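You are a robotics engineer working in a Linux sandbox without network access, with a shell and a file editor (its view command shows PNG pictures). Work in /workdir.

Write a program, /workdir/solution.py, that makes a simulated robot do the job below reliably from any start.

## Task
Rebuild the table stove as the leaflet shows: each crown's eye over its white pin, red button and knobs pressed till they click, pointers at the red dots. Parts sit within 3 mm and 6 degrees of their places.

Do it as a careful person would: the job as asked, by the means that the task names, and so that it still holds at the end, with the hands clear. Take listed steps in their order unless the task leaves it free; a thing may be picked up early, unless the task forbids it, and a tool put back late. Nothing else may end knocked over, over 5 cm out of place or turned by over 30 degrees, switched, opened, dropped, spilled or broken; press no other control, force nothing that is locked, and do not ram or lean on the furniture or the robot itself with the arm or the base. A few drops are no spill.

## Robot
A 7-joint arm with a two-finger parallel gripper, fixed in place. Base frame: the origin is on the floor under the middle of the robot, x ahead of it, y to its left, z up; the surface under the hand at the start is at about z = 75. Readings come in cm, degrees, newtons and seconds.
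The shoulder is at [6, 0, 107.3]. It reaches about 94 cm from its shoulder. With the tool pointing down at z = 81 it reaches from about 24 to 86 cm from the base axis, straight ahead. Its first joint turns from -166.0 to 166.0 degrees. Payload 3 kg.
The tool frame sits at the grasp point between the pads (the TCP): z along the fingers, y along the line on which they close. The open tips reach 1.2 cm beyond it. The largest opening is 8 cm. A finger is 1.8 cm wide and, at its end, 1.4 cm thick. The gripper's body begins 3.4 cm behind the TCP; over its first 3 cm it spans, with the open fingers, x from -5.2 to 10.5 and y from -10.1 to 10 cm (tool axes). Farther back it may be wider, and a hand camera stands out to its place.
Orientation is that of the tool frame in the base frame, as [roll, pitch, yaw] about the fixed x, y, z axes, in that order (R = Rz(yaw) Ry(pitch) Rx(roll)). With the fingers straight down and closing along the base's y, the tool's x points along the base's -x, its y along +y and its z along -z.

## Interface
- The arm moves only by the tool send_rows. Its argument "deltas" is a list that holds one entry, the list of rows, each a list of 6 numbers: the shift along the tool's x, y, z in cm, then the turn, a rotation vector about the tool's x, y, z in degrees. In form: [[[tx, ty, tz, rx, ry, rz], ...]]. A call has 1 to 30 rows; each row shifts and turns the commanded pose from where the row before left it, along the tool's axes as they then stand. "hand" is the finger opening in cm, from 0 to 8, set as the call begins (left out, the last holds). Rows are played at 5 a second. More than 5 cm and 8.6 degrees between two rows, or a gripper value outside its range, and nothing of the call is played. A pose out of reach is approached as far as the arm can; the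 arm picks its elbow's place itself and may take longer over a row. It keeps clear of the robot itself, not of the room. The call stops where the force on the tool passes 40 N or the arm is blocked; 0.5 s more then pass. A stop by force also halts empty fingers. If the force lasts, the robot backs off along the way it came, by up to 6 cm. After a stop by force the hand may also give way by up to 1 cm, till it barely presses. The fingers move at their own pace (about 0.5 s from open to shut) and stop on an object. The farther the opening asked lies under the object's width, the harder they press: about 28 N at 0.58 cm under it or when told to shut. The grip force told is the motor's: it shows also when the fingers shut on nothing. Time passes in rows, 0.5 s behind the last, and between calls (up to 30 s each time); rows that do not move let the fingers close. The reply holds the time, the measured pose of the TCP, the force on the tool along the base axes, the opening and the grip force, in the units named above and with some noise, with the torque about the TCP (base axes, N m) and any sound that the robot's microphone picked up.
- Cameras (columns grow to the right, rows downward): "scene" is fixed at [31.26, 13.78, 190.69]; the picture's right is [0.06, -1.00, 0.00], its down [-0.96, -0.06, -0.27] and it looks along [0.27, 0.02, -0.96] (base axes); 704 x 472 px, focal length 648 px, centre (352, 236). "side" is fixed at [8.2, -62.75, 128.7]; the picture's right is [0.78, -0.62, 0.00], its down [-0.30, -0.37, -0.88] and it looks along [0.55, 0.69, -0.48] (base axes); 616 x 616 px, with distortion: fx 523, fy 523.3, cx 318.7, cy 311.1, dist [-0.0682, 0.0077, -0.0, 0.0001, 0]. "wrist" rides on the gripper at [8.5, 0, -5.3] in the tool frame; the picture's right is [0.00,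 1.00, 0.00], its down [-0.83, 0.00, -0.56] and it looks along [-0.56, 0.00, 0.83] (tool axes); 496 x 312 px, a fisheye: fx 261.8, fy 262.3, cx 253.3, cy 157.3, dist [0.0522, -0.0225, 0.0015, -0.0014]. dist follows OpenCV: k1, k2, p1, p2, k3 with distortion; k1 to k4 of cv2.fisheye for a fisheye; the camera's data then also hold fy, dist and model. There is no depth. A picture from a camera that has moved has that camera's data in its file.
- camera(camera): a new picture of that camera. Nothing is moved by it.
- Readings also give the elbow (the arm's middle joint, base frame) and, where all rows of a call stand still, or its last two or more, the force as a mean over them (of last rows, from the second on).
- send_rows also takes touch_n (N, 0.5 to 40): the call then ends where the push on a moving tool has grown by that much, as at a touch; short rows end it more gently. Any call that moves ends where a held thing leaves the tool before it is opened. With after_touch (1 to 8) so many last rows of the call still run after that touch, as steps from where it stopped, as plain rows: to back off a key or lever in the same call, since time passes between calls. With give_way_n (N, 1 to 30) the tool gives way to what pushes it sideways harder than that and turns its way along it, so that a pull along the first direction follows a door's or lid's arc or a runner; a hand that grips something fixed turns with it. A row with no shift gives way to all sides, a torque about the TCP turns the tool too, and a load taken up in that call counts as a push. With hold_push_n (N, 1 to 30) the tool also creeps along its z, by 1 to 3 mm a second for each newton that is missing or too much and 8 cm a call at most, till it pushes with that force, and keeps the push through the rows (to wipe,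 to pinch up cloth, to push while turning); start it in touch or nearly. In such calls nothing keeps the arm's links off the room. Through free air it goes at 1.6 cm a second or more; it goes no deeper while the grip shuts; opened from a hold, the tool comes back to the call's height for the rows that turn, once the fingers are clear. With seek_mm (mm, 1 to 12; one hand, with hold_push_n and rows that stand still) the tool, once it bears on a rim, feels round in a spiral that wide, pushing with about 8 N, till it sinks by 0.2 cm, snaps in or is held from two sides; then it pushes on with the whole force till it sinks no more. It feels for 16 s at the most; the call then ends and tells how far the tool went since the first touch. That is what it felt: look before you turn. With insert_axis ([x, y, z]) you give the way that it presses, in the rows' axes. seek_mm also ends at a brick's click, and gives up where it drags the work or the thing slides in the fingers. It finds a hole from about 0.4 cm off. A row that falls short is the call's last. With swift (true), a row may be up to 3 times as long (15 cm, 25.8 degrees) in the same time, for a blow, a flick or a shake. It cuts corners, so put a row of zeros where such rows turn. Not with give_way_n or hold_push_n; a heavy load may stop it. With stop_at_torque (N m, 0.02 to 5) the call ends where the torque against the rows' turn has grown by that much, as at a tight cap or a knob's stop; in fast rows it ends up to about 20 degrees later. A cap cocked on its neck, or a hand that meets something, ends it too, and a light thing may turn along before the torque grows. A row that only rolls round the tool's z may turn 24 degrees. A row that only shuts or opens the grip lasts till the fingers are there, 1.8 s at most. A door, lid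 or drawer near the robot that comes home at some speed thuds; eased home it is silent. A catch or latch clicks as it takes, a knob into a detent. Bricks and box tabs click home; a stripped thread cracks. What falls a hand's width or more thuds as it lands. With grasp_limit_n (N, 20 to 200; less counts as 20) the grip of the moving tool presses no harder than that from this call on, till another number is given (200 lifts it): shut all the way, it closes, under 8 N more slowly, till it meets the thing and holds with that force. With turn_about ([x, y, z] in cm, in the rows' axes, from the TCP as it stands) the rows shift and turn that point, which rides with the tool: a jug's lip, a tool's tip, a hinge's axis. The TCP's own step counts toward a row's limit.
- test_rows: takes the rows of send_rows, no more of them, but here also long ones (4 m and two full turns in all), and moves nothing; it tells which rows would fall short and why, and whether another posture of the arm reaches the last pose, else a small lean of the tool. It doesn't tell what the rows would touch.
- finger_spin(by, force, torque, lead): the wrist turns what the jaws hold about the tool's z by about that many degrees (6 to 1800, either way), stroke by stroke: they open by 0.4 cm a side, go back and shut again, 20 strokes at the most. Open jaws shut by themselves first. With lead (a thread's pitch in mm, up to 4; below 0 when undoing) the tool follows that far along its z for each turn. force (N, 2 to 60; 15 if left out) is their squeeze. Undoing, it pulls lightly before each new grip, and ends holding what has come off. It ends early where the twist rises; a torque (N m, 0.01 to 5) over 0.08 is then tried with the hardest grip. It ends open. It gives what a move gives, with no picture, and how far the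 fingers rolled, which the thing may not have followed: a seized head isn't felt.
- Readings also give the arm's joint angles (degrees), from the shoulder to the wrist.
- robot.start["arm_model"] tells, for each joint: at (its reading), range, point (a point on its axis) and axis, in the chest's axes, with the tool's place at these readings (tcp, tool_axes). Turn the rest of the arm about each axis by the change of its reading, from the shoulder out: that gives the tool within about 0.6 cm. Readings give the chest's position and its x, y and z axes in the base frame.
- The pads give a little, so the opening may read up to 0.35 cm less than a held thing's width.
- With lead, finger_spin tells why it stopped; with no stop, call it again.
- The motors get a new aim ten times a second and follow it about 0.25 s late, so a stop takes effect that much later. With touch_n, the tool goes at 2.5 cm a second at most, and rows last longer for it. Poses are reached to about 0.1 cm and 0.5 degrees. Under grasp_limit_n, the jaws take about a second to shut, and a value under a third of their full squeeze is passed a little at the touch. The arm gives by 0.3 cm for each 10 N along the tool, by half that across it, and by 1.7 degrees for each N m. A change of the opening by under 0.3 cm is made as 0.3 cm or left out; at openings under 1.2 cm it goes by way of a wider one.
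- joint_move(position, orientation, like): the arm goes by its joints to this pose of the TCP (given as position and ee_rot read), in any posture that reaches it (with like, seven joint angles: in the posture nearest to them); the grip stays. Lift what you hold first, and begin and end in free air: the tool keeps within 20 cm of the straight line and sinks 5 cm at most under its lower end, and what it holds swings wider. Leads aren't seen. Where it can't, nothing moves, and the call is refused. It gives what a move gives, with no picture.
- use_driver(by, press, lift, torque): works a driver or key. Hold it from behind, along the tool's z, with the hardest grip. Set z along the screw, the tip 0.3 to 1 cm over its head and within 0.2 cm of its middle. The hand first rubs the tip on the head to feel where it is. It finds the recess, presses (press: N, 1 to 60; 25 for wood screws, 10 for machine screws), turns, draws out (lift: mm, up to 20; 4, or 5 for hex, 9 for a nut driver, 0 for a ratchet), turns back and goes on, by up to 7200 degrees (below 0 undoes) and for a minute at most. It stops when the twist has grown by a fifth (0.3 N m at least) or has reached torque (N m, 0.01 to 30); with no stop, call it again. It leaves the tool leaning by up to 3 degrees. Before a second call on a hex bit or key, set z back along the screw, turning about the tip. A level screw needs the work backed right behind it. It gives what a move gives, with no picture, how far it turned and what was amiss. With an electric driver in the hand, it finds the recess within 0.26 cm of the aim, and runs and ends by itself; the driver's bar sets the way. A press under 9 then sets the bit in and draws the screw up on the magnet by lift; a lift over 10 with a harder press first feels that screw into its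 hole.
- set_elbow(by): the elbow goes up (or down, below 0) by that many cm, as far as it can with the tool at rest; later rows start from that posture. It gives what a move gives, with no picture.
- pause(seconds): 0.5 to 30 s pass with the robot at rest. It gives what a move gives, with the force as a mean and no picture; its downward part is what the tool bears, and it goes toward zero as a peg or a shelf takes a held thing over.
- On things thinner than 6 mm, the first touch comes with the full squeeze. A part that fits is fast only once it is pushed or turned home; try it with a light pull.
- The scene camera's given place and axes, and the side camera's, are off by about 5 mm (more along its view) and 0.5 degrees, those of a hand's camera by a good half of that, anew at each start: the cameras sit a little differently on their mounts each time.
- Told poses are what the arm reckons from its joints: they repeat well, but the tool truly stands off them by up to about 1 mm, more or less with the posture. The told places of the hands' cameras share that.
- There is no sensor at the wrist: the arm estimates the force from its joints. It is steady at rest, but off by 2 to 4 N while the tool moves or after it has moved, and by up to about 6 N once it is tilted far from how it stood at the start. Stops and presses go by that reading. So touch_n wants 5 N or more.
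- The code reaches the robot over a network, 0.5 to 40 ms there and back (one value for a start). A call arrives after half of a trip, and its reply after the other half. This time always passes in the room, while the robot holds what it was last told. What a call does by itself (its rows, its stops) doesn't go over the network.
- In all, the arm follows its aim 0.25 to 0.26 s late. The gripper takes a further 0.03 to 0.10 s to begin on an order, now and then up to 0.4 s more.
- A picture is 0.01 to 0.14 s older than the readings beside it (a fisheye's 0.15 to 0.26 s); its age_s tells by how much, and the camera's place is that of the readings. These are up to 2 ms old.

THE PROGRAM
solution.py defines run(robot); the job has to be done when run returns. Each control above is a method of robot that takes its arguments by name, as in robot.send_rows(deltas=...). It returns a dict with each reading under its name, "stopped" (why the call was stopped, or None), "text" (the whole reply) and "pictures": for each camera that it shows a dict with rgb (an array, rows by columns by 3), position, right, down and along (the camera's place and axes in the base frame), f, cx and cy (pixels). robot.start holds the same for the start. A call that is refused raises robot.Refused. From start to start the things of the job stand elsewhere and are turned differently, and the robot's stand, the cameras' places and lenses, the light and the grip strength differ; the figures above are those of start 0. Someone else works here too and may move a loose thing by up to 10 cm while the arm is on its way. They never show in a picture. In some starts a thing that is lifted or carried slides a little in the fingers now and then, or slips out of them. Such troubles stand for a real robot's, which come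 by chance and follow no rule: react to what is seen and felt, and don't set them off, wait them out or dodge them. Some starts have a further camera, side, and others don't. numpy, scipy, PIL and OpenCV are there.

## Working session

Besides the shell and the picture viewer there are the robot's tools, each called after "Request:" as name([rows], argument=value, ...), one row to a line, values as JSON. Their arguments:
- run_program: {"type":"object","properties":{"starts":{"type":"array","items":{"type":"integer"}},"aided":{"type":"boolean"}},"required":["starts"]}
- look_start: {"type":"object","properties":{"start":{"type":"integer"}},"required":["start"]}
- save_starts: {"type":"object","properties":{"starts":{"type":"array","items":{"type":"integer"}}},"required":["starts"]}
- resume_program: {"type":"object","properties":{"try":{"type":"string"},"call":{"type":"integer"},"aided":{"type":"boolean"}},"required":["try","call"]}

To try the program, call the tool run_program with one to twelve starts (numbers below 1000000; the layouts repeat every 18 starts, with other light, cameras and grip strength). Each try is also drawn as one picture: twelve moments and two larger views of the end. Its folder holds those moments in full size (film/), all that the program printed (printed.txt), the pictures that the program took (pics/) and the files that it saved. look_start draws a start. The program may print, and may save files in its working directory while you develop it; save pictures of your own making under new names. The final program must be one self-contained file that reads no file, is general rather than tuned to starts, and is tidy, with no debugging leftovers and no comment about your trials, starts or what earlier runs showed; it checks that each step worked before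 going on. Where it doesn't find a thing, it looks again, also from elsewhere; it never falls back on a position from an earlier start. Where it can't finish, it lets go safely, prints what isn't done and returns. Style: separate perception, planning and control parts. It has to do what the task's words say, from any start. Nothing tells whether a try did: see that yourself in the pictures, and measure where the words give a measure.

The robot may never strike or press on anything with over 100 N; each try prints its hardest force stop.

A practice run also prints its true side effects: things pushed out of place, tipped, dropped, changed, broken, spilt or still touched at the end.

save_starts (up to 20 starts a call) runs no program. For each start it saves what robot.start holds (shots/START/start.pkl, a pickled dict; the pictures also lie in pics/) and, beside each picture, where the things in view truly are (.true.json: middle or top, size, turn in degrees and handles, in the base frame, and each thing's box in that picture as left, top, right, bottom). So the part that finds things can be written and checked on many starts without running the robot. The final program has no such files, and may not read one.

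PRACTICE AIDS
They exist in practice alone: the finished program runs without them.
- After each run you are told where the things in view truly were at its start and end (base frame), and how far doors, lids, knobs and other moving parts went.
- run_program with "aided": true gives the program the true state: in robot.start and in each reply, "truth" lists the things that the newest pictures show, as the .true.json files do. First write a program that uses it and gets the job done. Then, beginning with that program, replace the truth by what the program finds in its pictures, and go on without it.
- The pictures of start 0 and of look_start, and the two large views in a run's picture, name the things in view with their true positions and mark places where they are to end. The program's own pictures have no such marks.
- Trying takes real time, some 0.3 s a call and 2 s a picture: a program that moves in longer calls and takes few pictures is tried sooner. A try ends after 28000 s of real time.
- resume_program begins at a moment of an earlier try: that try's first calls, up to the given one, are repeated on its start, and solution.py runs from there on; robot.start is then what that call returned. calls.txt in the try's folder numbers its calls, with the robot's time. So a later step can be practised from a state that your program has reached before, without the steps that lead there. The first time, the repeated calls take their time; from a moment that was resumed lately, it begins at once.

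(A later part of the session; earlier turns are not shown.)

```bash
cd /workdir; grep -v "fit in track\|take_stock" runs/010_start2/log.txt | cut -c1-200
```

```text
#20 t35 calibrate 6 views stove (66.70 16.07 81.70 yaw -89.9 lean 0.1) corr [-0.15 -0.08 0.49 | 0.3 0.3 -0.0] rates [0.83, 0.84, 0.79, 0.79, 0.83, 0.88]
#30 t64   identify 2 views score 0.73 (61.37 51.04 76.13 yaw -0.4 lean 0.6)
#30 t64   fit in find_near score 0.73 change [0.00 0.00 -0.07 | -0.1 0.4 -0.1]
#30 t64 examine left drip ring at [61.4 51.3 76.1] -> True (61.37 51.04 76.13 yaw -168.1 lean 0.5)
#30 t64 plan_grasp left drip ring cost 0.5 [0.00 -5.86 1.96 | 0.0 -23.5 178.5] head 92 lean 15 reach 59.9 bend 29 roll -28
#34 t68   fit in take score 0.77 change [-0.03 0.04 -0.02 | 0.4 0.2 0.0]
#42 t78 find_in_hand score 0.65 change [0.33 -0.04 -0.04 | -0.6 -0.2 -0.8] width 0.12
#47 t84 find_in_hand score 0.47 change [0.40 0.15 0.12 | -0.0 -0.2 -1.6] width 0.12
#51 t88 find_in_hand score 0.66 change [-0.17 -0.09 0.18 | -0.1 -0.7 0.1] width 0.12
#55 t91 find_in_hand score 0.69 change [-0.04 -0.04 0.03 | 0.2 -0.0 0.1] width 0.12
#59 t97    ! stopped in row 10: the force on the tool changed by as much  None [68.54, 30.45, 83.49] [-2.7, -0.2, 1.9] 0.12 
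#59 t97 insert left drip ring True left [-0.04 -0.08 -0.17 | -0.1 0.1 0.1] head 12 lean 28 reach 64.3 bend 65 roll 36 j7 41.2
#64 t102   fit in sits_well score 0.74 change [0.13 0.07 -0.09 | -0.0 -0.1 0.0]
#64 t102 sits_well left drip ring True [0.13 0.07 -0.09 | -0.0 -0.1 0.0]
#64 t102 install ==== left drip ring True
#72 t113   identify 2 views score 0.79 (52.67 -18.33 75.86 yaw -0.6 lean 10.2)
#72 t113   fit in find_near score 0.35 change [0.05 -0.02 0.22 | 0.5 -0.3 0.0]
#72 t113 examine right drip ring at [ 52.5 -18.5  76.3] -> True (52.67 -18.33 75.86 yaw -0.6 lean 10.2)
#72 t113 plan_grasp right drip ring cost 0.5 [0.00 -5.86 1.96 | 15.0 0.0 0.0] head 50 lean 10 reach 49.2 bend 34 roll -88
#76 t118   fit in take score 0.67 change [0.00 0.02 -0.00 | 0.1 -0.2 0.1]
#84 t127 find_in_hand score 0.67 change [-0.34 -0.01 -0.07 | 0.1 -0.3 -0.7] width 0.28
#89 t133 find_in_hand score 0.60 change [-0.05 -0.01 -0.01 | -0.3 3.0 0.9] width 0.15
#93 t137 find_in_hand score 0.66 change [0.03 0.03 -0.00 | 0.3 -0.0 0.2] width 0.15
#97 t143    ! stopped in row 10: the force on the tool changed by as much  None [71.44, 1.52, 83.56] [-3.4, 0.9, 2.6] 0.15 
#97 t143 insert right drip ring True left [0.01 -0.03 0.04 | -0.0 -0.3 -0.2] head 11 lean 29 reach 60.6 bend 61 roll -35 j7 -29.1
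#102 t148   fit in sits_well score 0.72 change [0.02 -0.03 -0.07 | 0.0 0.0 -0.0]
#102 t148 sits_well right drip ring True [0.02 -0.03 -0.07 | 0.0 0.0 -0.0]
#102 t148 install ==== right drip ring True
#112 t159   identify 2 views score 0.76 (81.79 39.68 76.14 yaw -114.9 lean 0.5)
#112 t159   fit in find_near score 0.75 change [-0.00 0.01 -0.06 | -0.2 -0.1 -0.1]
#112 t159 examine large crown at [82.  39.8 76.5] -> True (81.80 39.68 76.14 yaw -115.0 lean 0.3)
#112 t159 plan_grasp large crown cost inf 
#112 t159 plan_grasp large crown cost 2.3 [0.37 -0.31 2.25 | 8.4 23.0 -39.4] head -155 lean 24 reach 70.0 bend 31 roll -176
#117 t170   fit in take score 0.69 change [0.02 0.01 0.06 | 0.2 -0.0 -0.4]
#123 t177    ! stopped in row 4: the held thing left the tool; the commande None [81.42, 39.51, 83.03] [-2.3, 0.9, -2.1] 0.0 
#123 t177 >>> The large crown: the arm was stopped (stopped in row 4: the held thing left the tool; the commanded pose is now the measured one).
#128 t189   fit in survey score 0.83 change [-0.01 -0.02 0.01 | 0.0 0.0 -0.0]
#136 t210   identify 2 views score 0.65 (81.51 39.74 76.22 yaw -112.1 lean 1.2)
#136 t210   fit in find_near score 0.64 change [-0.01 0.02 0.01 | -0.4 0.0 -0.2]
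#136 t210 examine large crown at [81.9 39.8 76.4] -> True (81.53 39.74 76.21 yaw -112.2 lean 0.4)
#136 t210 plan_grasp large crown cost inf 
#136 t210 plan_grasp large crown cost 2.5 [0.37 -0.31 2.25 | 8.4 23.0 -39.4] head -152 lean 24 reach 69.8 bend 30 roll -180
#142 t222   fit in take score 0.66 change [-0.05 0.13 0.03 | 0.1 0.3 -0.5]
#149 t230 find_in_hand score 0.69 change [-0.04 -0.01 0.02 | 0.1 -0.1 1.4] width 5.45
#155 t245    ! stopped in row 14: the force on the tool changed by as much  None [50.95, 43.38, 77.23] [-2.3, -0.3, 2.3] 5.45 
#165 t257   identify 2 views score 0.52 (50.35 43.51 74.96 yaw 18.9 lean 1.4)
#165 t257   fit in find_near score 0.51 change [0.03 0.01 -0.04 | 0.0 0.2 0.2]
#165 t257   identify 2 views score 0.51 (50.34 43.51 74.98 yaw 19.0 lean 1.6)
#165 t257 examine large crown at [50.5 43.6 76.1] -> True (50.38 43.52 74.96 yaw 19.1 lean 0.2)
#165 t257 plan_grasp large crown cost 0.3 [0.00 0.00 2.35 | 0.0 0.0 135.0] head 154 lean 0 reach 54.2 bend 32 roll -110
#169 t264   fit in take score 0.75 change [0.02 0.02 0.05 | 0.1 -0.0 0.7]
#177 t273 find_in_hand score 0.74 change [-0.05 -0.04 -0.01 | -0.4 -0.3 -0.1] width 5.4
#181 t278 find_in_hand score 0.76 change [-0.01 0.06 0.03 | 0.1 -0.1 -0.0] width 5.4
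#184 t280 find_in_hand score 0.72 change [-0.02 -0.01 -0.01 | -0.0 -0.1 -0.4] width 5.4
#189 t287 insert large crown True left [-0.02 -0.06 -0.02 | 0.2 -0.1 -0.0] head 46 lean 1 reach 59.9 bend 45 roll -25 j7 -6.1
#194 t293   fit in sits_well score 0.65 change [-0.02 0.12 -0.08 | 0.5 -0.0 0.8]
#194 t293 sits_well large crown True [-0.02 0.12 -0.08 | 0.5 -0.0 0.8]
#194 t293 install ==== large crown True
#201 t302   identify 2 views score 0.73 (82.15 -9.99 76.18 yaw 61.0 lean 0.4)
#201 t302   fit in find_near score 0.73 change [0.00 -0.01 -0.02 | 0.1 0.0 -0.0]
#201 t302 examine small crown at [ 82.1 -10.1  77. ] -> True (82.16 -9.99 76.18 yaw 61.0 lean 0.1)
#201 t302 plan_grasp small crown cost 0.0 [0.01 0.08 2.35 | -3.3 -3.0 -95.0] head -34 lean 4 reach 67.3 bend 48 roll 28
#205 t305   fit in take score 0.76 change [0.01 0.03 0.05 | 0.2 -0.0 -0.0]
#213 t314 find_in_hand score 0.80 change [-0.05 0.04 0.01 | -0.8 -0.5 -0.0] width 4.12
#217 t323 find_in_hand score 0.78 change [0.06 -0.07 -0.00 | 0.3 0.3 0.1] width 4.12
#221 t326 find_in_hand score 0.78 change [0.01 -0.02 -0.00 | 0.1 0.2 0.2] width 4.12
#225 t332    ! stopped in row 14: the force on the tool changed by as much  None [70.14, 7.33, 84.6] [-1.8, 0.7, 2.4] 4.12 
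#225 t332 insert small crown True left [-0.01 -0.02 -0.02 | -0.1 -0.2 -0.3] head 175 lean 4 reach 57.4 bend 48 roll -169 j7 -141.2
#230 t337   fit in sits_well score 0.62 change [-0.03 -0.03 -0.03 | 0.3 0.3 -0.3]
#230 t337 sits_well small crown True [-0.03 -0.03 -0.03 | 0.3 0.3 -0.3]
#230 t337 install ==== small crown True
#237 t347   identify 2 views score 0.66 (73.10 39.69 76.07 yaw 0.0 lean 0.3)
#237 t347   fit in find_near score 0.66 change [-0.00 0.00 -0.13 | -0.0 0.0 0.0]
#237 t347 examine large lid at [73.  39.7 76.9] -> True (73.10 39.69 76.07 yaw -126.9 lean 0.0)
#237 t347 plan_grasp large lid cost 2.2 [0.08 0.00 1.75 | 0.0 4.0 0.0] head 103 lean 4 reach 70.2 bend 61 roll -69
#241 t355   fit in take score 0.58 change [-0.04 0.00 0.05 | -0.1 0.4 -0.0]
#249 t364 find_in_hand score 0.72 change [0.15 -0.05 -0.09 | 0.6 1.0 -0.0] width 5.5
#253 t368 find_in_hand score 0.80 change [-0.05 0.01 0.09 | -0.2 -0.9 -0.1] width 5.5
#257 t371 find_in_hand score 0.80 change [0.03 -0.01 -0.03 | 0.1 0.5 0.0] width 5.5
#261 t376    ! stopped in row 12: the force on the tool changed by as much  None [70.02, 25.0, 85.57] [-1.4, 0.0, 2.6] 5.5 
#261 t376 insert large lid True left [-0.09 -0.07 -0.17 | -0.1 0.2 0.1] head 150 lean 5 reach 58.8 bend 42 roll -124 j7 -100.8
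#266 t382   fit in sits_well score 0.63 change [-0.04 0.03 -0.16 | -1.2 0.8 0.0]
#266 t382 sits_well large lid False [-0.04 0.03 -0.16 | -1.2 0.8 0.0]
#272 t388   fit in sits_well score 0.58 change [-0.06 -0.05 -0.17 | -1.8 0.3 -0.0]
#272 t388 sits_well large lid True [-0.06 -0.05 -0.17 | -1.8 0.3 -0.0]
#272 t388 install ==== large lid True
#279 t399   identify 2 views score 0.90 (73.14 -7.52 76.13 yaw -0.1 lean 0.7)
#279 t399   fit in find_near score 0.90 change [0.01 -0.00 -0.07 | -0.0 0.1 -0.0]
#279 t399 examine small lid at [73.1 -7.5 77. ] -> True (73.15 -7.52 76.13 yaw -175.4 lean 0.1)
#279 t399 plan_grasp small lid cost 0.2 [-0.08 0.00 1.75 | 0.0 -4.0 0.0] head 75 lean 4 reach 59.3 bend 38 roll -87
#283 t404   fit in take score 0.92 change [0.03 -0.01 -0.01 | 0.1 0.3 -0.0]
#290 t412 find_in_hand score 0.77 change [0.12 -0.01 0.05 | 0.2 -1.2 -0.0] width 4.1
#294 t417 find_in_hand score 0.82 change [-0.03 -0.03 0.09 | 0.5 2.0 0.1] width 4.1
#298 t420 find_in_hand score 0.76 change [0.14 -0.00 -0.07 | -0.2 0.5 0.0] width 4.1
#302 t425    ! stopped in row 10: the force on the tool changed by as much  None [70.35, 7.24, 85.6] [-3.0, -0.1, 2.5] 4.1 
#303 t427    ! stopped in row 5: the force on the tool changed by as much a None [70.33, 7.23, 85.51] [-2.6, -0.7, 1.0] 4.1 
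#303 t427 insert small lid True left [-0.03 0.04 -0.20 | -0.2 0.1 -0.1] head 170 lean 3 reach 56.8 bend 46 roll -165 j7 -138.5
#308 t432   fit in sits_well score 0.62 change [0.06 0.15 -0.11 | 1.4 -1.0 0.0]
#308 t432 sits_well small lid True [0.06 0.15 -0.11 | 1.4 -1.0 0.0]
#308 t432 install ==== small lid True
#315 t442   identify 2 views score 0.72 (78.36 51.30 76.24 yaw 80.1 lean 0.1)
#315 t442   fit in find_near score 0.72 change [0.00 -0.00 0.04 | 0.1 0.0 0.0]
#315 t442 examine left pan support at [78.4 51.4 78. ] -> True (78.36 51.30 76.24 yaw 80.1 lean 0.1)
#315 t442 plan_grasp left pan support cost 0.5 [4.70 4.70 4.12 | -7.1 17.1 44.6] head -145 lean 18 reach 68.1 bend 34 roll -180
#319 t452   fit in take score 0.76 change [-0.01 0.03 0.01 | 0.1 0.1 0.1]
#327 t461 find_in_hand score 0.77 change [0.03 0.05 -0.08 | 0.4 1.0 0.6] width 0.68
#333 t473 find_in_hand score 0.38 change [-0.11 -0.08 0.11 | -0.1 11.2 0.8] width 0.68
#337 t477 find_in_hand score 0.72 change [0.05 0.01 -0.23 | -1.2 1.0 -0.4] width 0.68
#341 t480 find_in_hand score 0.73 change [-0.01 -0.02 -0.02 | -0.2 0.0 -0.0] width 0.68
#344 t486    ! stopped in row 13: the force on the tool changed by as much  None [74.8, 20.05, 86.03] [-2.6, 0.3, 1.0] 0.68 
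#344 t486 insert left pan support True left [0.02 -0.01 -0.04 | 0.2 0.2 0.1] head -46 lean 31 reach 68.8 bend 81 roll 47 j7 54.1
#349 t492   fit in sits_well score 0.73 change [0.02 -0.05 0.02 | -0.1 0.2 -0.2]
#349 t492 sits_well left pan support True [0.02 -0.05 0.02 | -0.1 0.2 -0.2]
#349 t492 install ==== left pan support True
#356 t501   identify 2 views score 0.65 (83.73 -24.12 75.69 yaw 14.5 lean 7.0)
#356 t501   fit in find_near score 0.34 change [0.01 -0.20 -0.19 | 3.0 -0.8 0.1]
#356 t501 examine right pan support at [ 83.9 -24.6  77.1] -> True (83.73 -24.12 75.69 yaw 14.5 lean 7.0)
#356 t501 plan_grasp right pan support cost 0.0 [4.63 4.63 3.95 | 0.0 0.0 45.0] head 149 lean 7 reach 68.2 bend 60 roll -171
#360 t508   fit in take score 0.71 change [-0.02 -0.01 0.00 | 0.1 -0.2 0.1]
#368 t517 find_in_hand score 0.76 change [0.04 -0.04 -0.06 | 0.2 -0.3 0.0] width 0.68
#373 t526 find_in_hand score 0.57 change [0.10 0.01 -0.11 | -0.1 2.4 4.5] width 0.68
#377 t530 find_in_hand score 0.55 change [0.00 -0.02 -0.01 | -0.4 0.1 -0.2] width 0.68
#381 t536    ! stopped in row 9: the force on the tool changed by as much a None [74.6, 2.68, 86.49] [-1.6, -0.9, 2.9] 0.7 
#382 t538    ! stopped in row 8: the force on the tool changed by as much a None [74.57, 2.68, 86.53] [-2.1, -0.8, 2.4] 0.7 
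#382 t538 insert right pan support False left [-0.05 0.01 -0.65 | 0.2 0.4 -0.4] head -49 lean 3 reach 60.5 bend 51 roll 49 j7 53.6
#387 t541 find_in_hand score 0.61 change [-0.10 0.06 0.10 | -0.3 -1.2 -0.9] width 0.68
#391 t547    ! stopped in row 9: the force on the tool changed by as much a None [74.67, 2.64, 86.47] [-1.7, -0.2, 2.4] 0.7 
#392 t549    ! stopped in row 8: the force on the tool changed by as much a None [74.64, 2.65, 86.43] [-0.8, 0.4, 1.7] 0.68 
#392 t549 insert right pan support False left [-0.01 -0.01 -0.70 | 0.5 0.1 -0.2] head -48 lean 1 reach 60.1 bend 49 roll 49 j7 53.8
#397 t553 find_in_hand score 0.64 change [0.05 -0.01 0.01 | 0.1 -2.2 -0.0] width 0.68
#400 t556 find_in_hand score 0.61 change [-0.05 0.02 -0.01 | -0.1 -0.0 -0.0] width 0.68
#404 t562    ! stopped in row 11: the force on the tool changed by as much  None [74.81, 2.62, 86.21] [-1.9, -2.0, 2.8] 0.7 
#405 t564    ! stopped in row 7: the force on the tool changed by as much a None [74.85, 2.61, 86.15] [-1.5, -2.2, 2.1] 0.7 
#405 t564 insert right pan support False left [-0.20 0.14 -0.42 | 0.1 0.2 -0.1] head -48 lean 1 reach 59.6 bend 45 roll 51 j7 54.8
#410 t567 find_in_hand score 0.30 change [-0.10 -0.01 0.04 | 0.3 -0.4 0.1] width 0.68
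#414 t573    ! stopped in row 7: the force on the tool changed by as much a None [74.52, 2.56, 86.45] [-1.1, 1.4, -0.3] 0.68 
#415 t575    ! stopped in row 7: the force on the tool changed by as much a None [74.57, 2.53, 86.38] [-1.5, 0.3, -0.7] 0.68 
#415 t575 insert right pan support False left [0.01 -0.11 -0.69 | 0.3 -0.0 -0.1] head -48 lean 2 reach 59.3 bend 45 roll 52 j7 55.4
#420 t578 find_in_hand score 0.29 change [-0.00 -0.02 0.05 | 0.2 0.1 0.2] width 0.68
#423 t583    ! stopped in row 8: the force on the tool changed by as much a None [74.69, 2.63, 86.35] [-1.1, -0.3, 2.5] 0.68 
#424 t585    ! stopped in row 7: the force on the tool changed by as much a None [74.73, 2.62, 86.3] [-2.2, -0.3, 2.4] 0.68 
#424 t585 insert right pan support False left [-0.02 0.08 -0.64 | 0.4 0.4 -0.4] head -48 lean 1 reach 59.7 bend 46 roll 52 j7 55.1
#429 t588 find_in_hand score 0.31 change [0.00 0.00 -0.01 | 0.2 -0.2 0.1] width 0.68
#433 t594    ! stopped in row 9: the force on the tool changed by as much a None [74.75, 2.47, 86.34] [-1.9, 0.0, 1.9] 0.68 
#434 t596    ! stopped in row 9: the force on the tool changed by as much a None [74.81, 2.51, 86.18] [0.4, -0.7, 2.4] 0.68 
#434 t596 insert right pan support False left [-0.16 0.06 -0.53 | 0.3 0.4 -0.5] head -48 lean 2 reach 59.7 bend 46 roll 52 j7 54.9
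#435 t598 >>> The right pan support: it does not go into its seat.
#441 t609    ! stopped in row 14: the force on the tool changed by as much  None [51.94, -27.01, 79.12] [-2.5, 0.0, 0.4] 0.68 
#453 t624   identify 2 views score 0.69 (46.32 -23.04 75.51 yaw 9.8 lean 5.2)
#453 t624   fit in find_near score 0.66 change [0.02 -0.00 0.48 | 0.1 4.6 0.0]
#453 t624 examine right pan support at [ 46.5 -23.2  77.2] -> True (46.34 -23.03 75.48 yaw 9.8 lean 4.6)
#453 t624 plan_grasp right pan support cost 0.0 [4.63 4.63 3.95 | 0.0 0.0 45.0] head -35 lean 5 reach 46.3 bend 29 roll 11
#457 t630   fit in take score 0.72 change [0.02 -0.01 0.05 | -0.1 0.0 0.0]
#465 t639 find_in_hand score 0.74 change [-0.07 0.01 -0.03 | -0.1 0.2 -0.2] width 0.68
#469 t646 find_in_hand score 0.70 change [0.02 -0.01 -0.00 | -0.0 0.8 0.3] width 0.68
#473 t650 find_in_hand score 0.65 change [0.02 0.02 0.01 | -0.1 0.2 0.0] width 0.68
#477 t655    ! stopped in row 9: the force on the tool changed by as much a None [74.74, 2.62, 86.23] [-2.5, -0.4, 0.6] 0.68 
#478 t657    ! stopped in row 7: the force on the tool changed by as much a None [74.76, 2.57, 86.18] [-0.6, -1.0, -0.3] 0.68 
#478 t657 insert right pan support False left [-0.08 0.02 -0.51 | 0.3 -0.2 -0.2] head -45 lean 1 reach 60.2 bend 48 roll 46 j7 45.6
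#483 t661 find_in_hand score 0.32 change [0.01 -0.01 -0.11 | -0.5 -2.0 0.5] width 0.68
#486 t664 find_in_hand score 0.42 change [0.25 -0.03 -0.02 | -1.0 -1.4 0.3] width 0.68
#489 t669    ! stopped in row 11: the force on the tool changed by as much  None [74.53, 2.87, 86.43] [-0.5, -0.3, 2.3] 0.68 
#490 t670    ! stopped in row 6: the force on the tool changed by as much a None [74.56, 2.83, 86.43] [-1.4, -0.2, 2.2] 0.68 
#490 t670 insert right pan support False left [-0.05 0.08 -0.62 | 0.6 0.3 0.1] head -46 lean 2 reach 58.9 bend 43 roll 49 j7 47.9
#495 t674 find_in_hand score 0.54 change [-0.12 -0.01 0.06 | 0.4 -1.3 1.3] width 0.68
#499 t678 find_in_hand score 0.59 change [-0.05 0.01 0.08 | 0.5 0.1 0.8] width 0.68
#503 t683    ! stopped in row 10: the force on the tool changed by as much  None [74.74, 2.65, 86.27] [-0.2, 0.2, 3.2] 0.68 
#504 t686    ! stopped in row 8: the force on the tool changed by as much a None [74.79, 2.53, 86.0] [1.4, -0.8, 2.5] 0.68 
#504 t686 insert right pan support True left [-0.26 0.04 -0.31 | 0.5 0.2 0.2] head -48 lean 3 reach 59.1 bend 43 roll 52 j7 50.9
#509 t692   fit in sits_well score 0.44 change [0.04 0.05 -0.07 | 1.1 -0.3 1.1]
#509 t692 sits_well right pan support True [0.04 0.05 -0.07 | 1.1 -0.3 1.1]
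#509 t692 install ==== right pan support True
#519 t706   identify 2 views score 0.74 (65.36 39.67 76.20 yaw -59.7 lean 0.4)
#519 t706   fit in find_near score 0.73 change [0.01 0.00 0.01 | -0.1 0.1 -0.2]
#519 t706 examine left knob at [65.4 39.7 76.6] -> True (65.37 39.67 76.21 yaw -59.8 lean 0.2)
#519 t706 plan_grasp left knob cost 2.4 [-0.25 0.00 2.72 | -18.8 0.0 179.0] head 120 lean 12 reach 63.6 bend 48 roll -73
#524 t713   fit in take score 0.88 change [0.02 0.02 -0.01 | -0.0 -0.0 -0.0]
#532 t722 find_in_hand score 0.88 change [0.03 -0.05 -0.10 | -0.1 -0.9 0.1] width 3.33
#536 t725 find_in_hand score 0.89 change [0.01 0.02 0.00 | -0.2 0.1 -0.3] width 3.33
#540 t728 find_in_hand score 0.88 change [-0.03 -0.01 0.02 | 0.0 0.1 0.2] width 3.33
#544 t735    ! stopped in row 18: the force on the tool changed by as much  None [58.32, 25.13, 84.65] [-1.8, -0.2, 3.0] 3.33 
#550 t741    ! None snap [58.33, 25.13, 84.52] [-5.8, -3.7, 22.3] 3.33 
#551 t741 insert left knob True left [-0.03 0.01 0.01 | 0.1 0.2 -0.1] head 90 lean 12 reach 51.4 bend 43 roll -51 j7 -41.8
#556 t747   fit in sits_well score 0.83 change [-0.01 0.01 -0.02 | -0.0 0.1 -0.1]
#556 t747 sits_well left knob True [-0.01 0.01 -0.02 | -0.0 0.1 -0.1]
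#556 t747 install ==== left knob True
#566 t758   identify 2 views score 0.72 (65.46 -7.48 76.18 yaw -121.5 lean 0.3)
#566 t758   fit in find_near score 0.72 change [-0.00 0.00 -0.02 | -0.1 -0.1 -0.0]
#566 t758 examine right knob at [65.5 -7.6 76.4] -> True (65.47 -7.48 76.18 yaw -121.5 lean 0.1)
#566 t758 plan_grasp right knob cost 2.5 [0.25 -0.00 2.72 | 18.8 -0.0 179.0] head 59 lean 12 reach 50.7 bend 26 roll -89
#571 t765   fit in take score 0.90 change [-0.03 0.01 -0.01 | -0.0 -0.3 0.0]
#579 t773 find_in_hand score 0.82 change [-0.07 -0.00 -0.04 | -0.2 2.3 -0.6] width 3.35
#583 t777 find_in_hand score 0.79 change [0.04 -0.03 0.04 | 0.0 -2.4 -0.2] width 3.35
#585 t782   fit in survey score 0.43 change [-0.04 -0.00 -0.02 | 0.0 0.0 -0.0]
#589 t789 find_in_hand score 0.51 change [0.45 0.02 -0.12 | 0.2 -7.0 -0.6] width 3.3
#591 t796    ! stopped in row 22: the held thing left the tool; the command None [17.65, -37.99, 111.96] [-1.5, 0.6, 0.7] 0.0 
#591 t796 >>> The right knob: the arm was stopped (stopped in row 22: the held thing left the tool; the commanded pose is now the measured one).
#592 t797    ! None thud [17.65, -37.99, 111.96] [-1.5, 0.8, 0.6] 1.3 
#595 t799   fit in survey score 0.43 change [-0.03 -0.00 -0.01 | 0.0 0.0 -0.0]
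#596 t804 >>> The right knob: no viewpoint is in reach.
#599 t808 >>> The right knob: no viewpoint is in reach.
#602 t812 >>> The right knob: no viewpoint is in reach.
#605 t816 >>> The right knob: no viewpoint is in reach.
#608 t820 >>> The right knob: no viewpoint is in reach.
#611 t824 >>> The right knob: no viewpoint is in reach.
#613 t826 install ==== right knob False
#614 t828 >>> Not done: right knob, red button.
#614 t828 cpu 68
```

View /workdir/runs/010_start2/film.png

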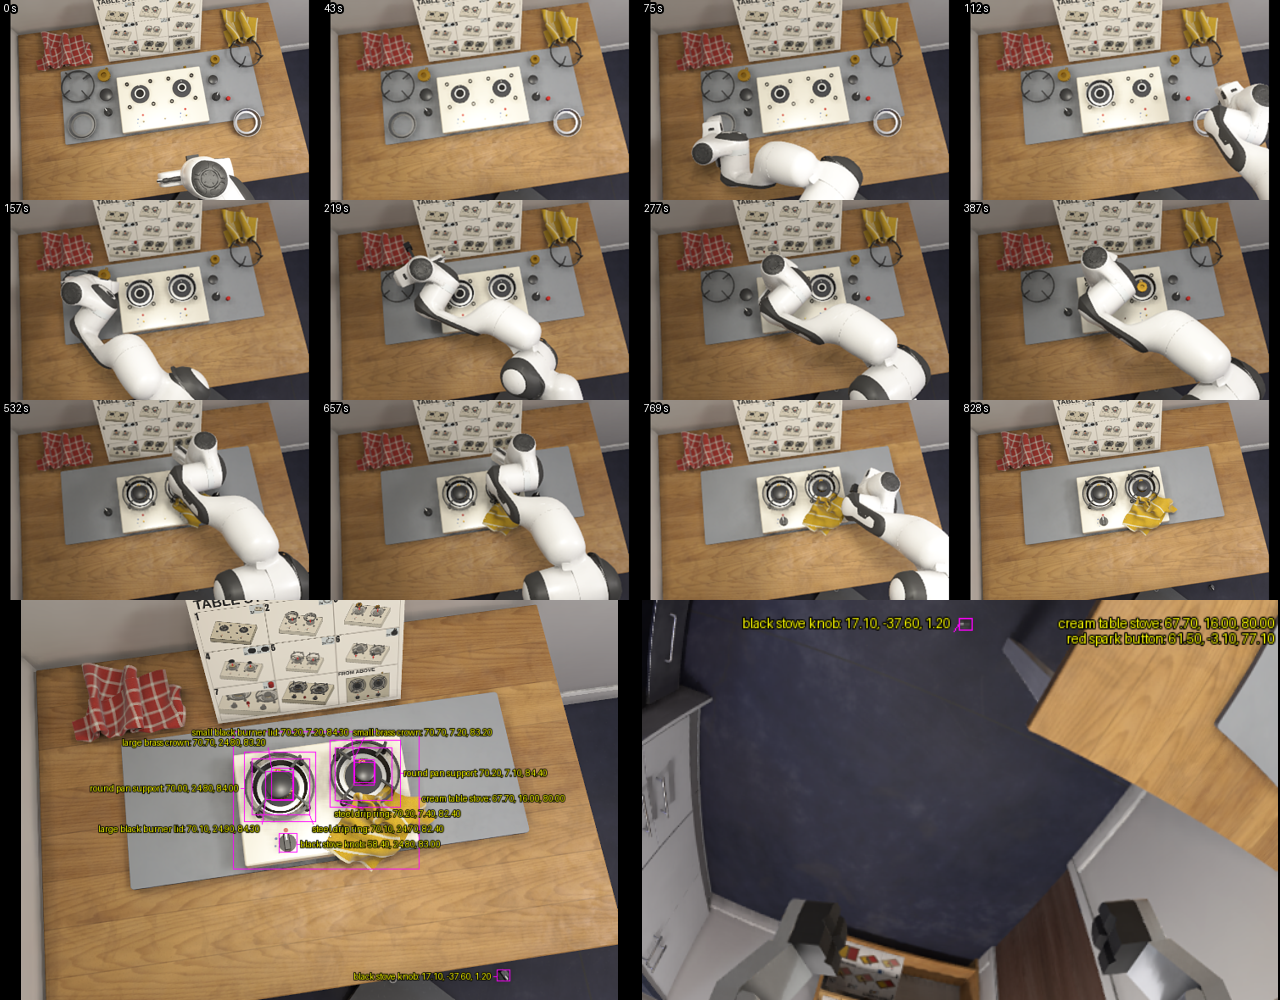

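```bash
cd /workdir; grep -v "fit in track\|take_stock" runs/010_start13/log.txt | cut -c1-200 | sed -n '45,200p'
```

```text
#155 t216 find_in_hand score 0.69 change [0.06 -0.00 -0.04 | -0.1 -0.2 -0.1] width 4.12
#159 t218 find_in_hand score 0.67 change [-0.03 0.01 -0.02 | -0.6 0.7 -0.5] width 4.12
#164 t226 insert small crown True left [0.06 0.05 -0.00 | 0.2 0.1 0.2] head 145 lean 5 reach 50.5 bend 32 roll -128 j7 -114.7
#169 t231   fit in sits_well score 0.54 change [0.06 -0.09 -0.09 | -1.8 -0.2 1.8]
#169 t231 sits_well small crown True [0.06 -0.09 -0.09 | -1.8 -0.2 1.8]
#169 t231 install ==== small crown True
#176 t240   identify 2 views score 0.50 (68.15 44.57 76.12 yaw -0.0 lean 0.8)
#176 t240   fit in find_near score 0.50 change [-0.00 0.01 -0.09 | -0.0 -0.1 -0.0]
#176 t240   identify 2 views score 0.50 (68.15 44.58 76.11 yaw -0.1 lean 0.6)
#176 t240 examine large lid at [68.1 44.5 76.8] -> True (68.15 44.58 76.11 yaw -34.3 lean 0.1)
#176 t240 plan_grasp large lid cost 0.8 [0.08 0.00 1.75 | 0.0 4.0 0.0] head 106 lean 4 reach 68.8 bend 57 roll -67
#180 t246   fit in take score 0.50 change [-0.02 0.04 -0.02 | 0.0 0.5 -0.0]
#188 t255 find_in_hand score 0.71 change [0.13 -0.06 -0.01 | 0.1 0.4 -0.2] width 5.52
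#192 t260 find_in_hand score 0.78 change [0.06 0.03 -0.01 | -0.4 -0.1 -0.2] width 5.52
#196 t263 find_in_hand score 0.79 change [-0.01 -0.01 0.06 | 0.4 -0.2 0.2] width 5.52
#200 t269    ! stopped in row 12: the force on the tool changed by as much  None [65.14, 29.86, 85.52] [-1.1, -0.9, 0.9] 5.52 
#200 t269 insert large lid True left [0.03 -0.04 -0.17 | -0.0 0.1 0.0] head -160 lean 4 reach 56.0 bend 37 roll -173 j7 -152.4
#205 t275   fit in sits_well score 0.75 change [0.02 -0.22 -0.39 | 1.5 -3.7 -0.0]
#205 t275 sits_well large lid False [0.02 -0.22 -0.39 | 1.5 -3.7 -0.0]
#211 t281   fit in sits_well score 0.57 change [-0.05 0.00 -0.19 | 0.1 0.1 -0.0]
#211 t281 sits_well large lid True [-0.05 0.00 -0.19 | 0.1 0.1 -0.0]
#211 t281 install ==== large lid True
#218 t290   identify 2 views score 0.91 (68.15 -2.63 76.15 yaw -0.0 lean 0.4)
#218 t290   fit in find_near score 0.91 change [0.00 0.01 -0.05 | -0.0 0.0 -0.0]
#218 t290 examine small lid at [68.  -2.7 77. ] -> True (68.15 -2.62 76.15 yaw -118.3 lean 0.0)
#218 t290 plan_grasp small lid cost 0.2 [-0.08 0.00 1.75 | 0.0 -4.0 0.0] head 82 lean 4 reach 54.0 bend 32 roll -91
#222 t296   fit in take score 0.85 change [0.02 0.03 -0.04 | -0.1 0.4 0.0]
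#230 t305 find_in_hand score 0.71 change [0.07 -0.03 -0.03 | 0.2 0.6 0.1] width 4.08
#234 t309 find_in_hand score 0.73 change [0.00 0.02 -0.01 | 0.4 -0.3 -0.2] width 4.08
#238 t312 find_in_hand score 0.74 change [-0.00 -0.01 -0.02 | 0.2 0.1 0.0] width 4.08
#242 t318    ! stopped in row 12: the force on the tool changed by as much  None [64.86, 12.12, 85.55] [0.1, 0.8, 1.6] 4.08 
#242 t318 insert small lid True left [0.03 0.03 -0.13 | -0.0 0.0 0.0] head 30 lean 4 reach 50.1 bend 32 roll -19 j7 -14.8
#247 t324   fit in sits_well score 0.58 change [0.05 -0.09 -0.13 | -9.0 -4.1 -0.0]
#247 t324 sits_well small lid False [0.05 -0.09 -0.13 | -9.0 -4.1 -0.0]
#253 t330   fit in sits_well score 0.42 change [0.13 -0.13 -0.06 | -1.8 -5.2 0.0]
#253 t330 sits_well small lid True [0.13 -0.13 -0.06 | -1.8 -5.2 0.0]
#253 t330 install ==== small lid True
#260 t339   identify 2 views score 0.71 (73.49 56.17 76.22 yaw 169.8 lean 0.1)
#260 t339   fit in find_near score 0.71 change [-0.00 -0.00 0.02 | 0.1 -0.1 0.0]
#260 t339 examine left pan support at [73.6 56.2 77.8] -> True (73.49 56.17 76.22 yaw 169.8 lean 0.1)
#260 t339 plan_grasp left pan support cost 0.3 [4.68 4.68 4.07 | -4.7 11.4 44.8] head -145 lean 12 reach 68.9 bend 44 roll -173
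#264 t348   fit in take score 0.74 change [0.01 0.03 0.01 | 0.0 -0.3 0.1]
#272 t358 find_in_hand score 0.71 change [0.06 -0.04 0.02 | -0.3 0.1 -0.2] width 0.68
#278 t370 find_in_hand score 0.66 change [-0.08 -0.01 -0.00 | -0.3 0.6 0.1] width 0.68
#281 t373 find_in_hand score 0.69 change [-0.01 0.01 -0.04 | -0.0 0.0 0.1] width 0.68
#284 t379    ! stopped in row 13: the force on the tool changed by as much  None [69.72, 25.02, 85.87] [0.4, 0.6, 1.8] 0.68 
#284 t379 insert left pan support True left [-0.01 -0.02 -0.07 | 0.1 0.3 -0.1] head -45 lean 13 reach 61.6 bend 56 roll 55 j7 54.6
#289 t384   fit in sits_well score 0.74 change [0.08 -0.02 -0.12 | -0.2 -0.5 -0.1]
#289 t384 sits_well left pan support True [0.08 -0.02 -0.12 | -0.2 -0.5 -0.1]
#289 t384 install ==== left pan support True
#296 t394   identify 2 views score 0.75 (73.46 -14.24 76.25 yaw 99.9 lean 0.2)
#296 t394   fit in find_near score 0.75 change [-0.00 -0.00 0.05 | 0.2 0.0 0.0]
#296 t394 examine right pan support at [ 73.4 -14.4  78. ] -> True (73.46 -14.24 76.25 yaw 99.9 lean 0.2)
#296 t394 plan_grasp right pan support cost 0.0 [4.63 4.63 3.95 | 0.0 0.0 45.0] head 145 lean 0 reach 54.6 bend 35 roll -154
#300 t400   fit in take score 0.75 change [-0.01 0.04 -0.01 | -0.1 -0.2 -0.0]
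#308 t409 find_in_hand score 0.72 change [0.04 -0.02 -0.05 | 0.3 0.3 -0.1] width 0.68
#312 t418 find_in_hand score 0.72 change [-0.01 0.02 0.00 | -0.6 0.6 1.1] width 0.68
#316 t422 find_in_hand score 0.71 change [-0.04 0.03 0.02 | 0.1 0.1 0.0] width 0.68
#320 t425 find_in_hand score 0.70 change [0.05 -0.01 -0.04 | 0.0 0.1 0.1] width 0.68
#324 t432    ! stopped in row 12: the force on the tool changed by as much  None [69.84, 7.58, 85.78] [-0.9, -0.9, 1.0] 0.68 
#324 t432 insert right pan support True left [-0.04 0.01 -0.06 | 0.0 -0.0 0.2] head -46 lean 3 reach 56.3 bend 45 roll 52 j7 49.4
#329 t438   fit in sits_well score 0.72 change [-0.03 0.04 -0.29 | 1.7 -0.1 -0.2]
#329 t438 sits_well right pan support False [-0.03 0.04 -0.29 | 1.7 -0.1 -0.2]
#335 t445   fit in sits_well score 0.62 change [-0.01 0.06 0.10 | 0.3 -0.0 -0.3]
#335 t445 sits_well right pan support True [-0.01 0.06 0.10 | 0.3 -0.0 -0.3]
#335 t445 install ==== right pan support True
#345 t457   identify 2 views score 0.66 (60.45 44.59 76.16 yaw -60.7 lean 0.4)
#345 t457   fit in find_near score 0.66 change [0.00 -0.01 -0.03 | 0.1 -0.0 0.3]
#345 t457 examine left knob at [60.4 44.6 76.5] -> True (60.44 44.58 76.17 yaw -60.4 lean 0.1)
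#345 t457 plan_grasp left knob cost 2.4 [-0.25 0.00 2.72 | -18.8 0.0 179.0] head 120 lean 12 reach 63.0 bend 49 roll -67
#350 t462   fit in take score 0.81 change [0.01 -0.02 0.04 | 0.1 0.0 -0.0]
#358 t471 find_in_hand score 0.88 change [0.07 -0.03 0.01 | 0.3 -1.0 0.3] width 3.32
#362 t475 find_in_hand score 0.85 change [-0.09 -0.04 0.03 | -0.2 1.4 -0.2] width 3.32
#366 t478 find_in_hand score 0.86 change [0.06 0.01 -0.02 | 0.0 -1.2 0.1] width 3.32
#370 t486    ! stopped in row 20: the force on the tool changed by as much  None [53.45, 30.02, 84.47] [-0.6, 0.1, 1.4] 3.32 
#376 t491    ! None snap [53.41, 30.05, 84.34] [-6.7, -4.9, 20.0] 3.32 
#377 t492 insert left knob True left [-0.10 -0.02 0.06 | -0.3 0.3 -0.0] head 90 lean 12 reach 50.0 bend 43 roll -45 j7 -39.3
#382 t498   fit in sits_well score 0.79 change [-0.03 0.01 -0.05 | 0.1 -0.1 -0.6]
#382 t498 sits_well left knob True [-0.03 0.01 -0.05 | 0.1 -0.1 -0.6]
#382 t498 install ==== left knob True
#392 t510   identify 2 views score 0.76 (60.85 -10.53 76.17 yaw 103.4 lean 0.2)
#392 t510   fit in find_near score 0.76 change [-0.00 0.00 -0.03 | -0.1 -0.0 0.2]
#392 t510 examine right knob at [ 60.7 -10.6  76.6] -> True (60.85 -10.53 76.17 yaw 103.6 lean 0.1)
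#392 t510 plan_grasp right knob cost 0.1 [0.00 0.00 2.75 | -0.0 -0.0 -90.0] head 14 lean 0 reach 47.7 bend 26 roll -25
#397 t515   fit in take score 0.68 change [0.01 -0.01 0.03 | -0.3 -0.1 -0.6]
#404 t524 find_in_hand score 0.75 change [0.07 -0.01 -0.09 | -1.0 -0.2 -0.4] width 1.2
#408 t531 find_in_hand score 0.75 change [0.08 -0.05 -0.06 | 0.2 0.5 -0.1] width 1.2
#412 t534 find_in_hand score 0.69 change [-0.05 -0.01 0.03 | 0.0 -0.1 -0.1] width 1.2
#416 t541    ! stopped in row 18: the force on the tool changed by as much  None [53.46, 12.21, 84.62] [-0.6, -1.2, 2.4] 1.2 
#422 t547    ! None snap [53.44, 12.23, 84.48] [-8.4, -2.9, 22.5] 1.2 
#423 t547 insert right knob True left [-0.03 -0.00 0.07 | -0.1 0.2 -0.3] head -179 lean 1 reach 40.2 bend 26 roll -164 j7 -157.6
#428 t554   fit in sits_well score 0.70 change [-0.01 0.02 0.04 | -0.4 0.2 0.8]
#428 t554 sits_well right knob True [-0.01 0.02 0.04 | -0.4 0.2 0.8]
#428 t554 install ==== right knob True
#438 t564   identify 2 views score 0.72 (46.34 -4.12 75.00 yaw -0.0 lean 0.3)
#438 t564   fit in find_near score 0.72 change [0.00 -0.00 0.00 | 0.0 0.0 -0.0]
#438 t564   identify 2 views score 0.73 (46.34 -4.14 75.01 yaw -0.1 lean 1.1)
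#438 t564 examine red button at [46.2 -4.1 75.8] -> True (46.34 -4.12 75.00 yaw 144.3 lean 0.0)
#438 t564 plan_grasp red button cost 0.5 [0.25 0.00 1.77 | 0.0 12.0 0.0] head 14 lean 12 reach 37.3 bend 26 roll -11
#443 t571   fit in take score 0.81 change [0.03 0.00 -0.05 | -0.0 -0.1 -0.0]
#451 t580 find_in_hand score 0.94 change [-0.09 -0.01 0.11 | 0.1 0.2 -0.0] width 1.68
#455 t585 find_in_hand score 0.98 change [0.00 0.00 0.01 | -0.0 0.4 0.0] width 1.68
#459 t588 find_in_hand score 0.89 change [-0.03 -0.00 0.00 | -0.1 1.2 -0.1] width 1.68
#463 t593    ! stopped in row 8: the force on the tool changed by as much a None [53.69, 20.97, 84.16] [-1.0, 0.0, -0.1] 1.68 
#464 t596    ! stopped in row 10: the force on the tool changed by as much  None [53.71, 20.99, 83.51] [-1.3, -0.2, 2.4] 1.68 
#466 t597    ! None snap [53.7, 21.0, 83.38] [-2.7, -1.1, 7.7] 1.68 
#467 t598 insert red button True left [0.04 0.02 -0.07 | 0.2 -0.2 0.2] head -0 lean 13 reach 48.0 bend 46 roll 17 j7 28.5
#472 t604   fit in sits_well score 0.92 change [-0.01 -0.03 0.06 | -0.5 0.5 0.0]
#472 t604 sits_well red button True [-0.01 -0.03 0.06 | -0.5 0.5 0.0]
#472 t604 install ==== red button True
#474 t609 >>> The stove is rebuilt.
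#474 t609 cpu 40
```

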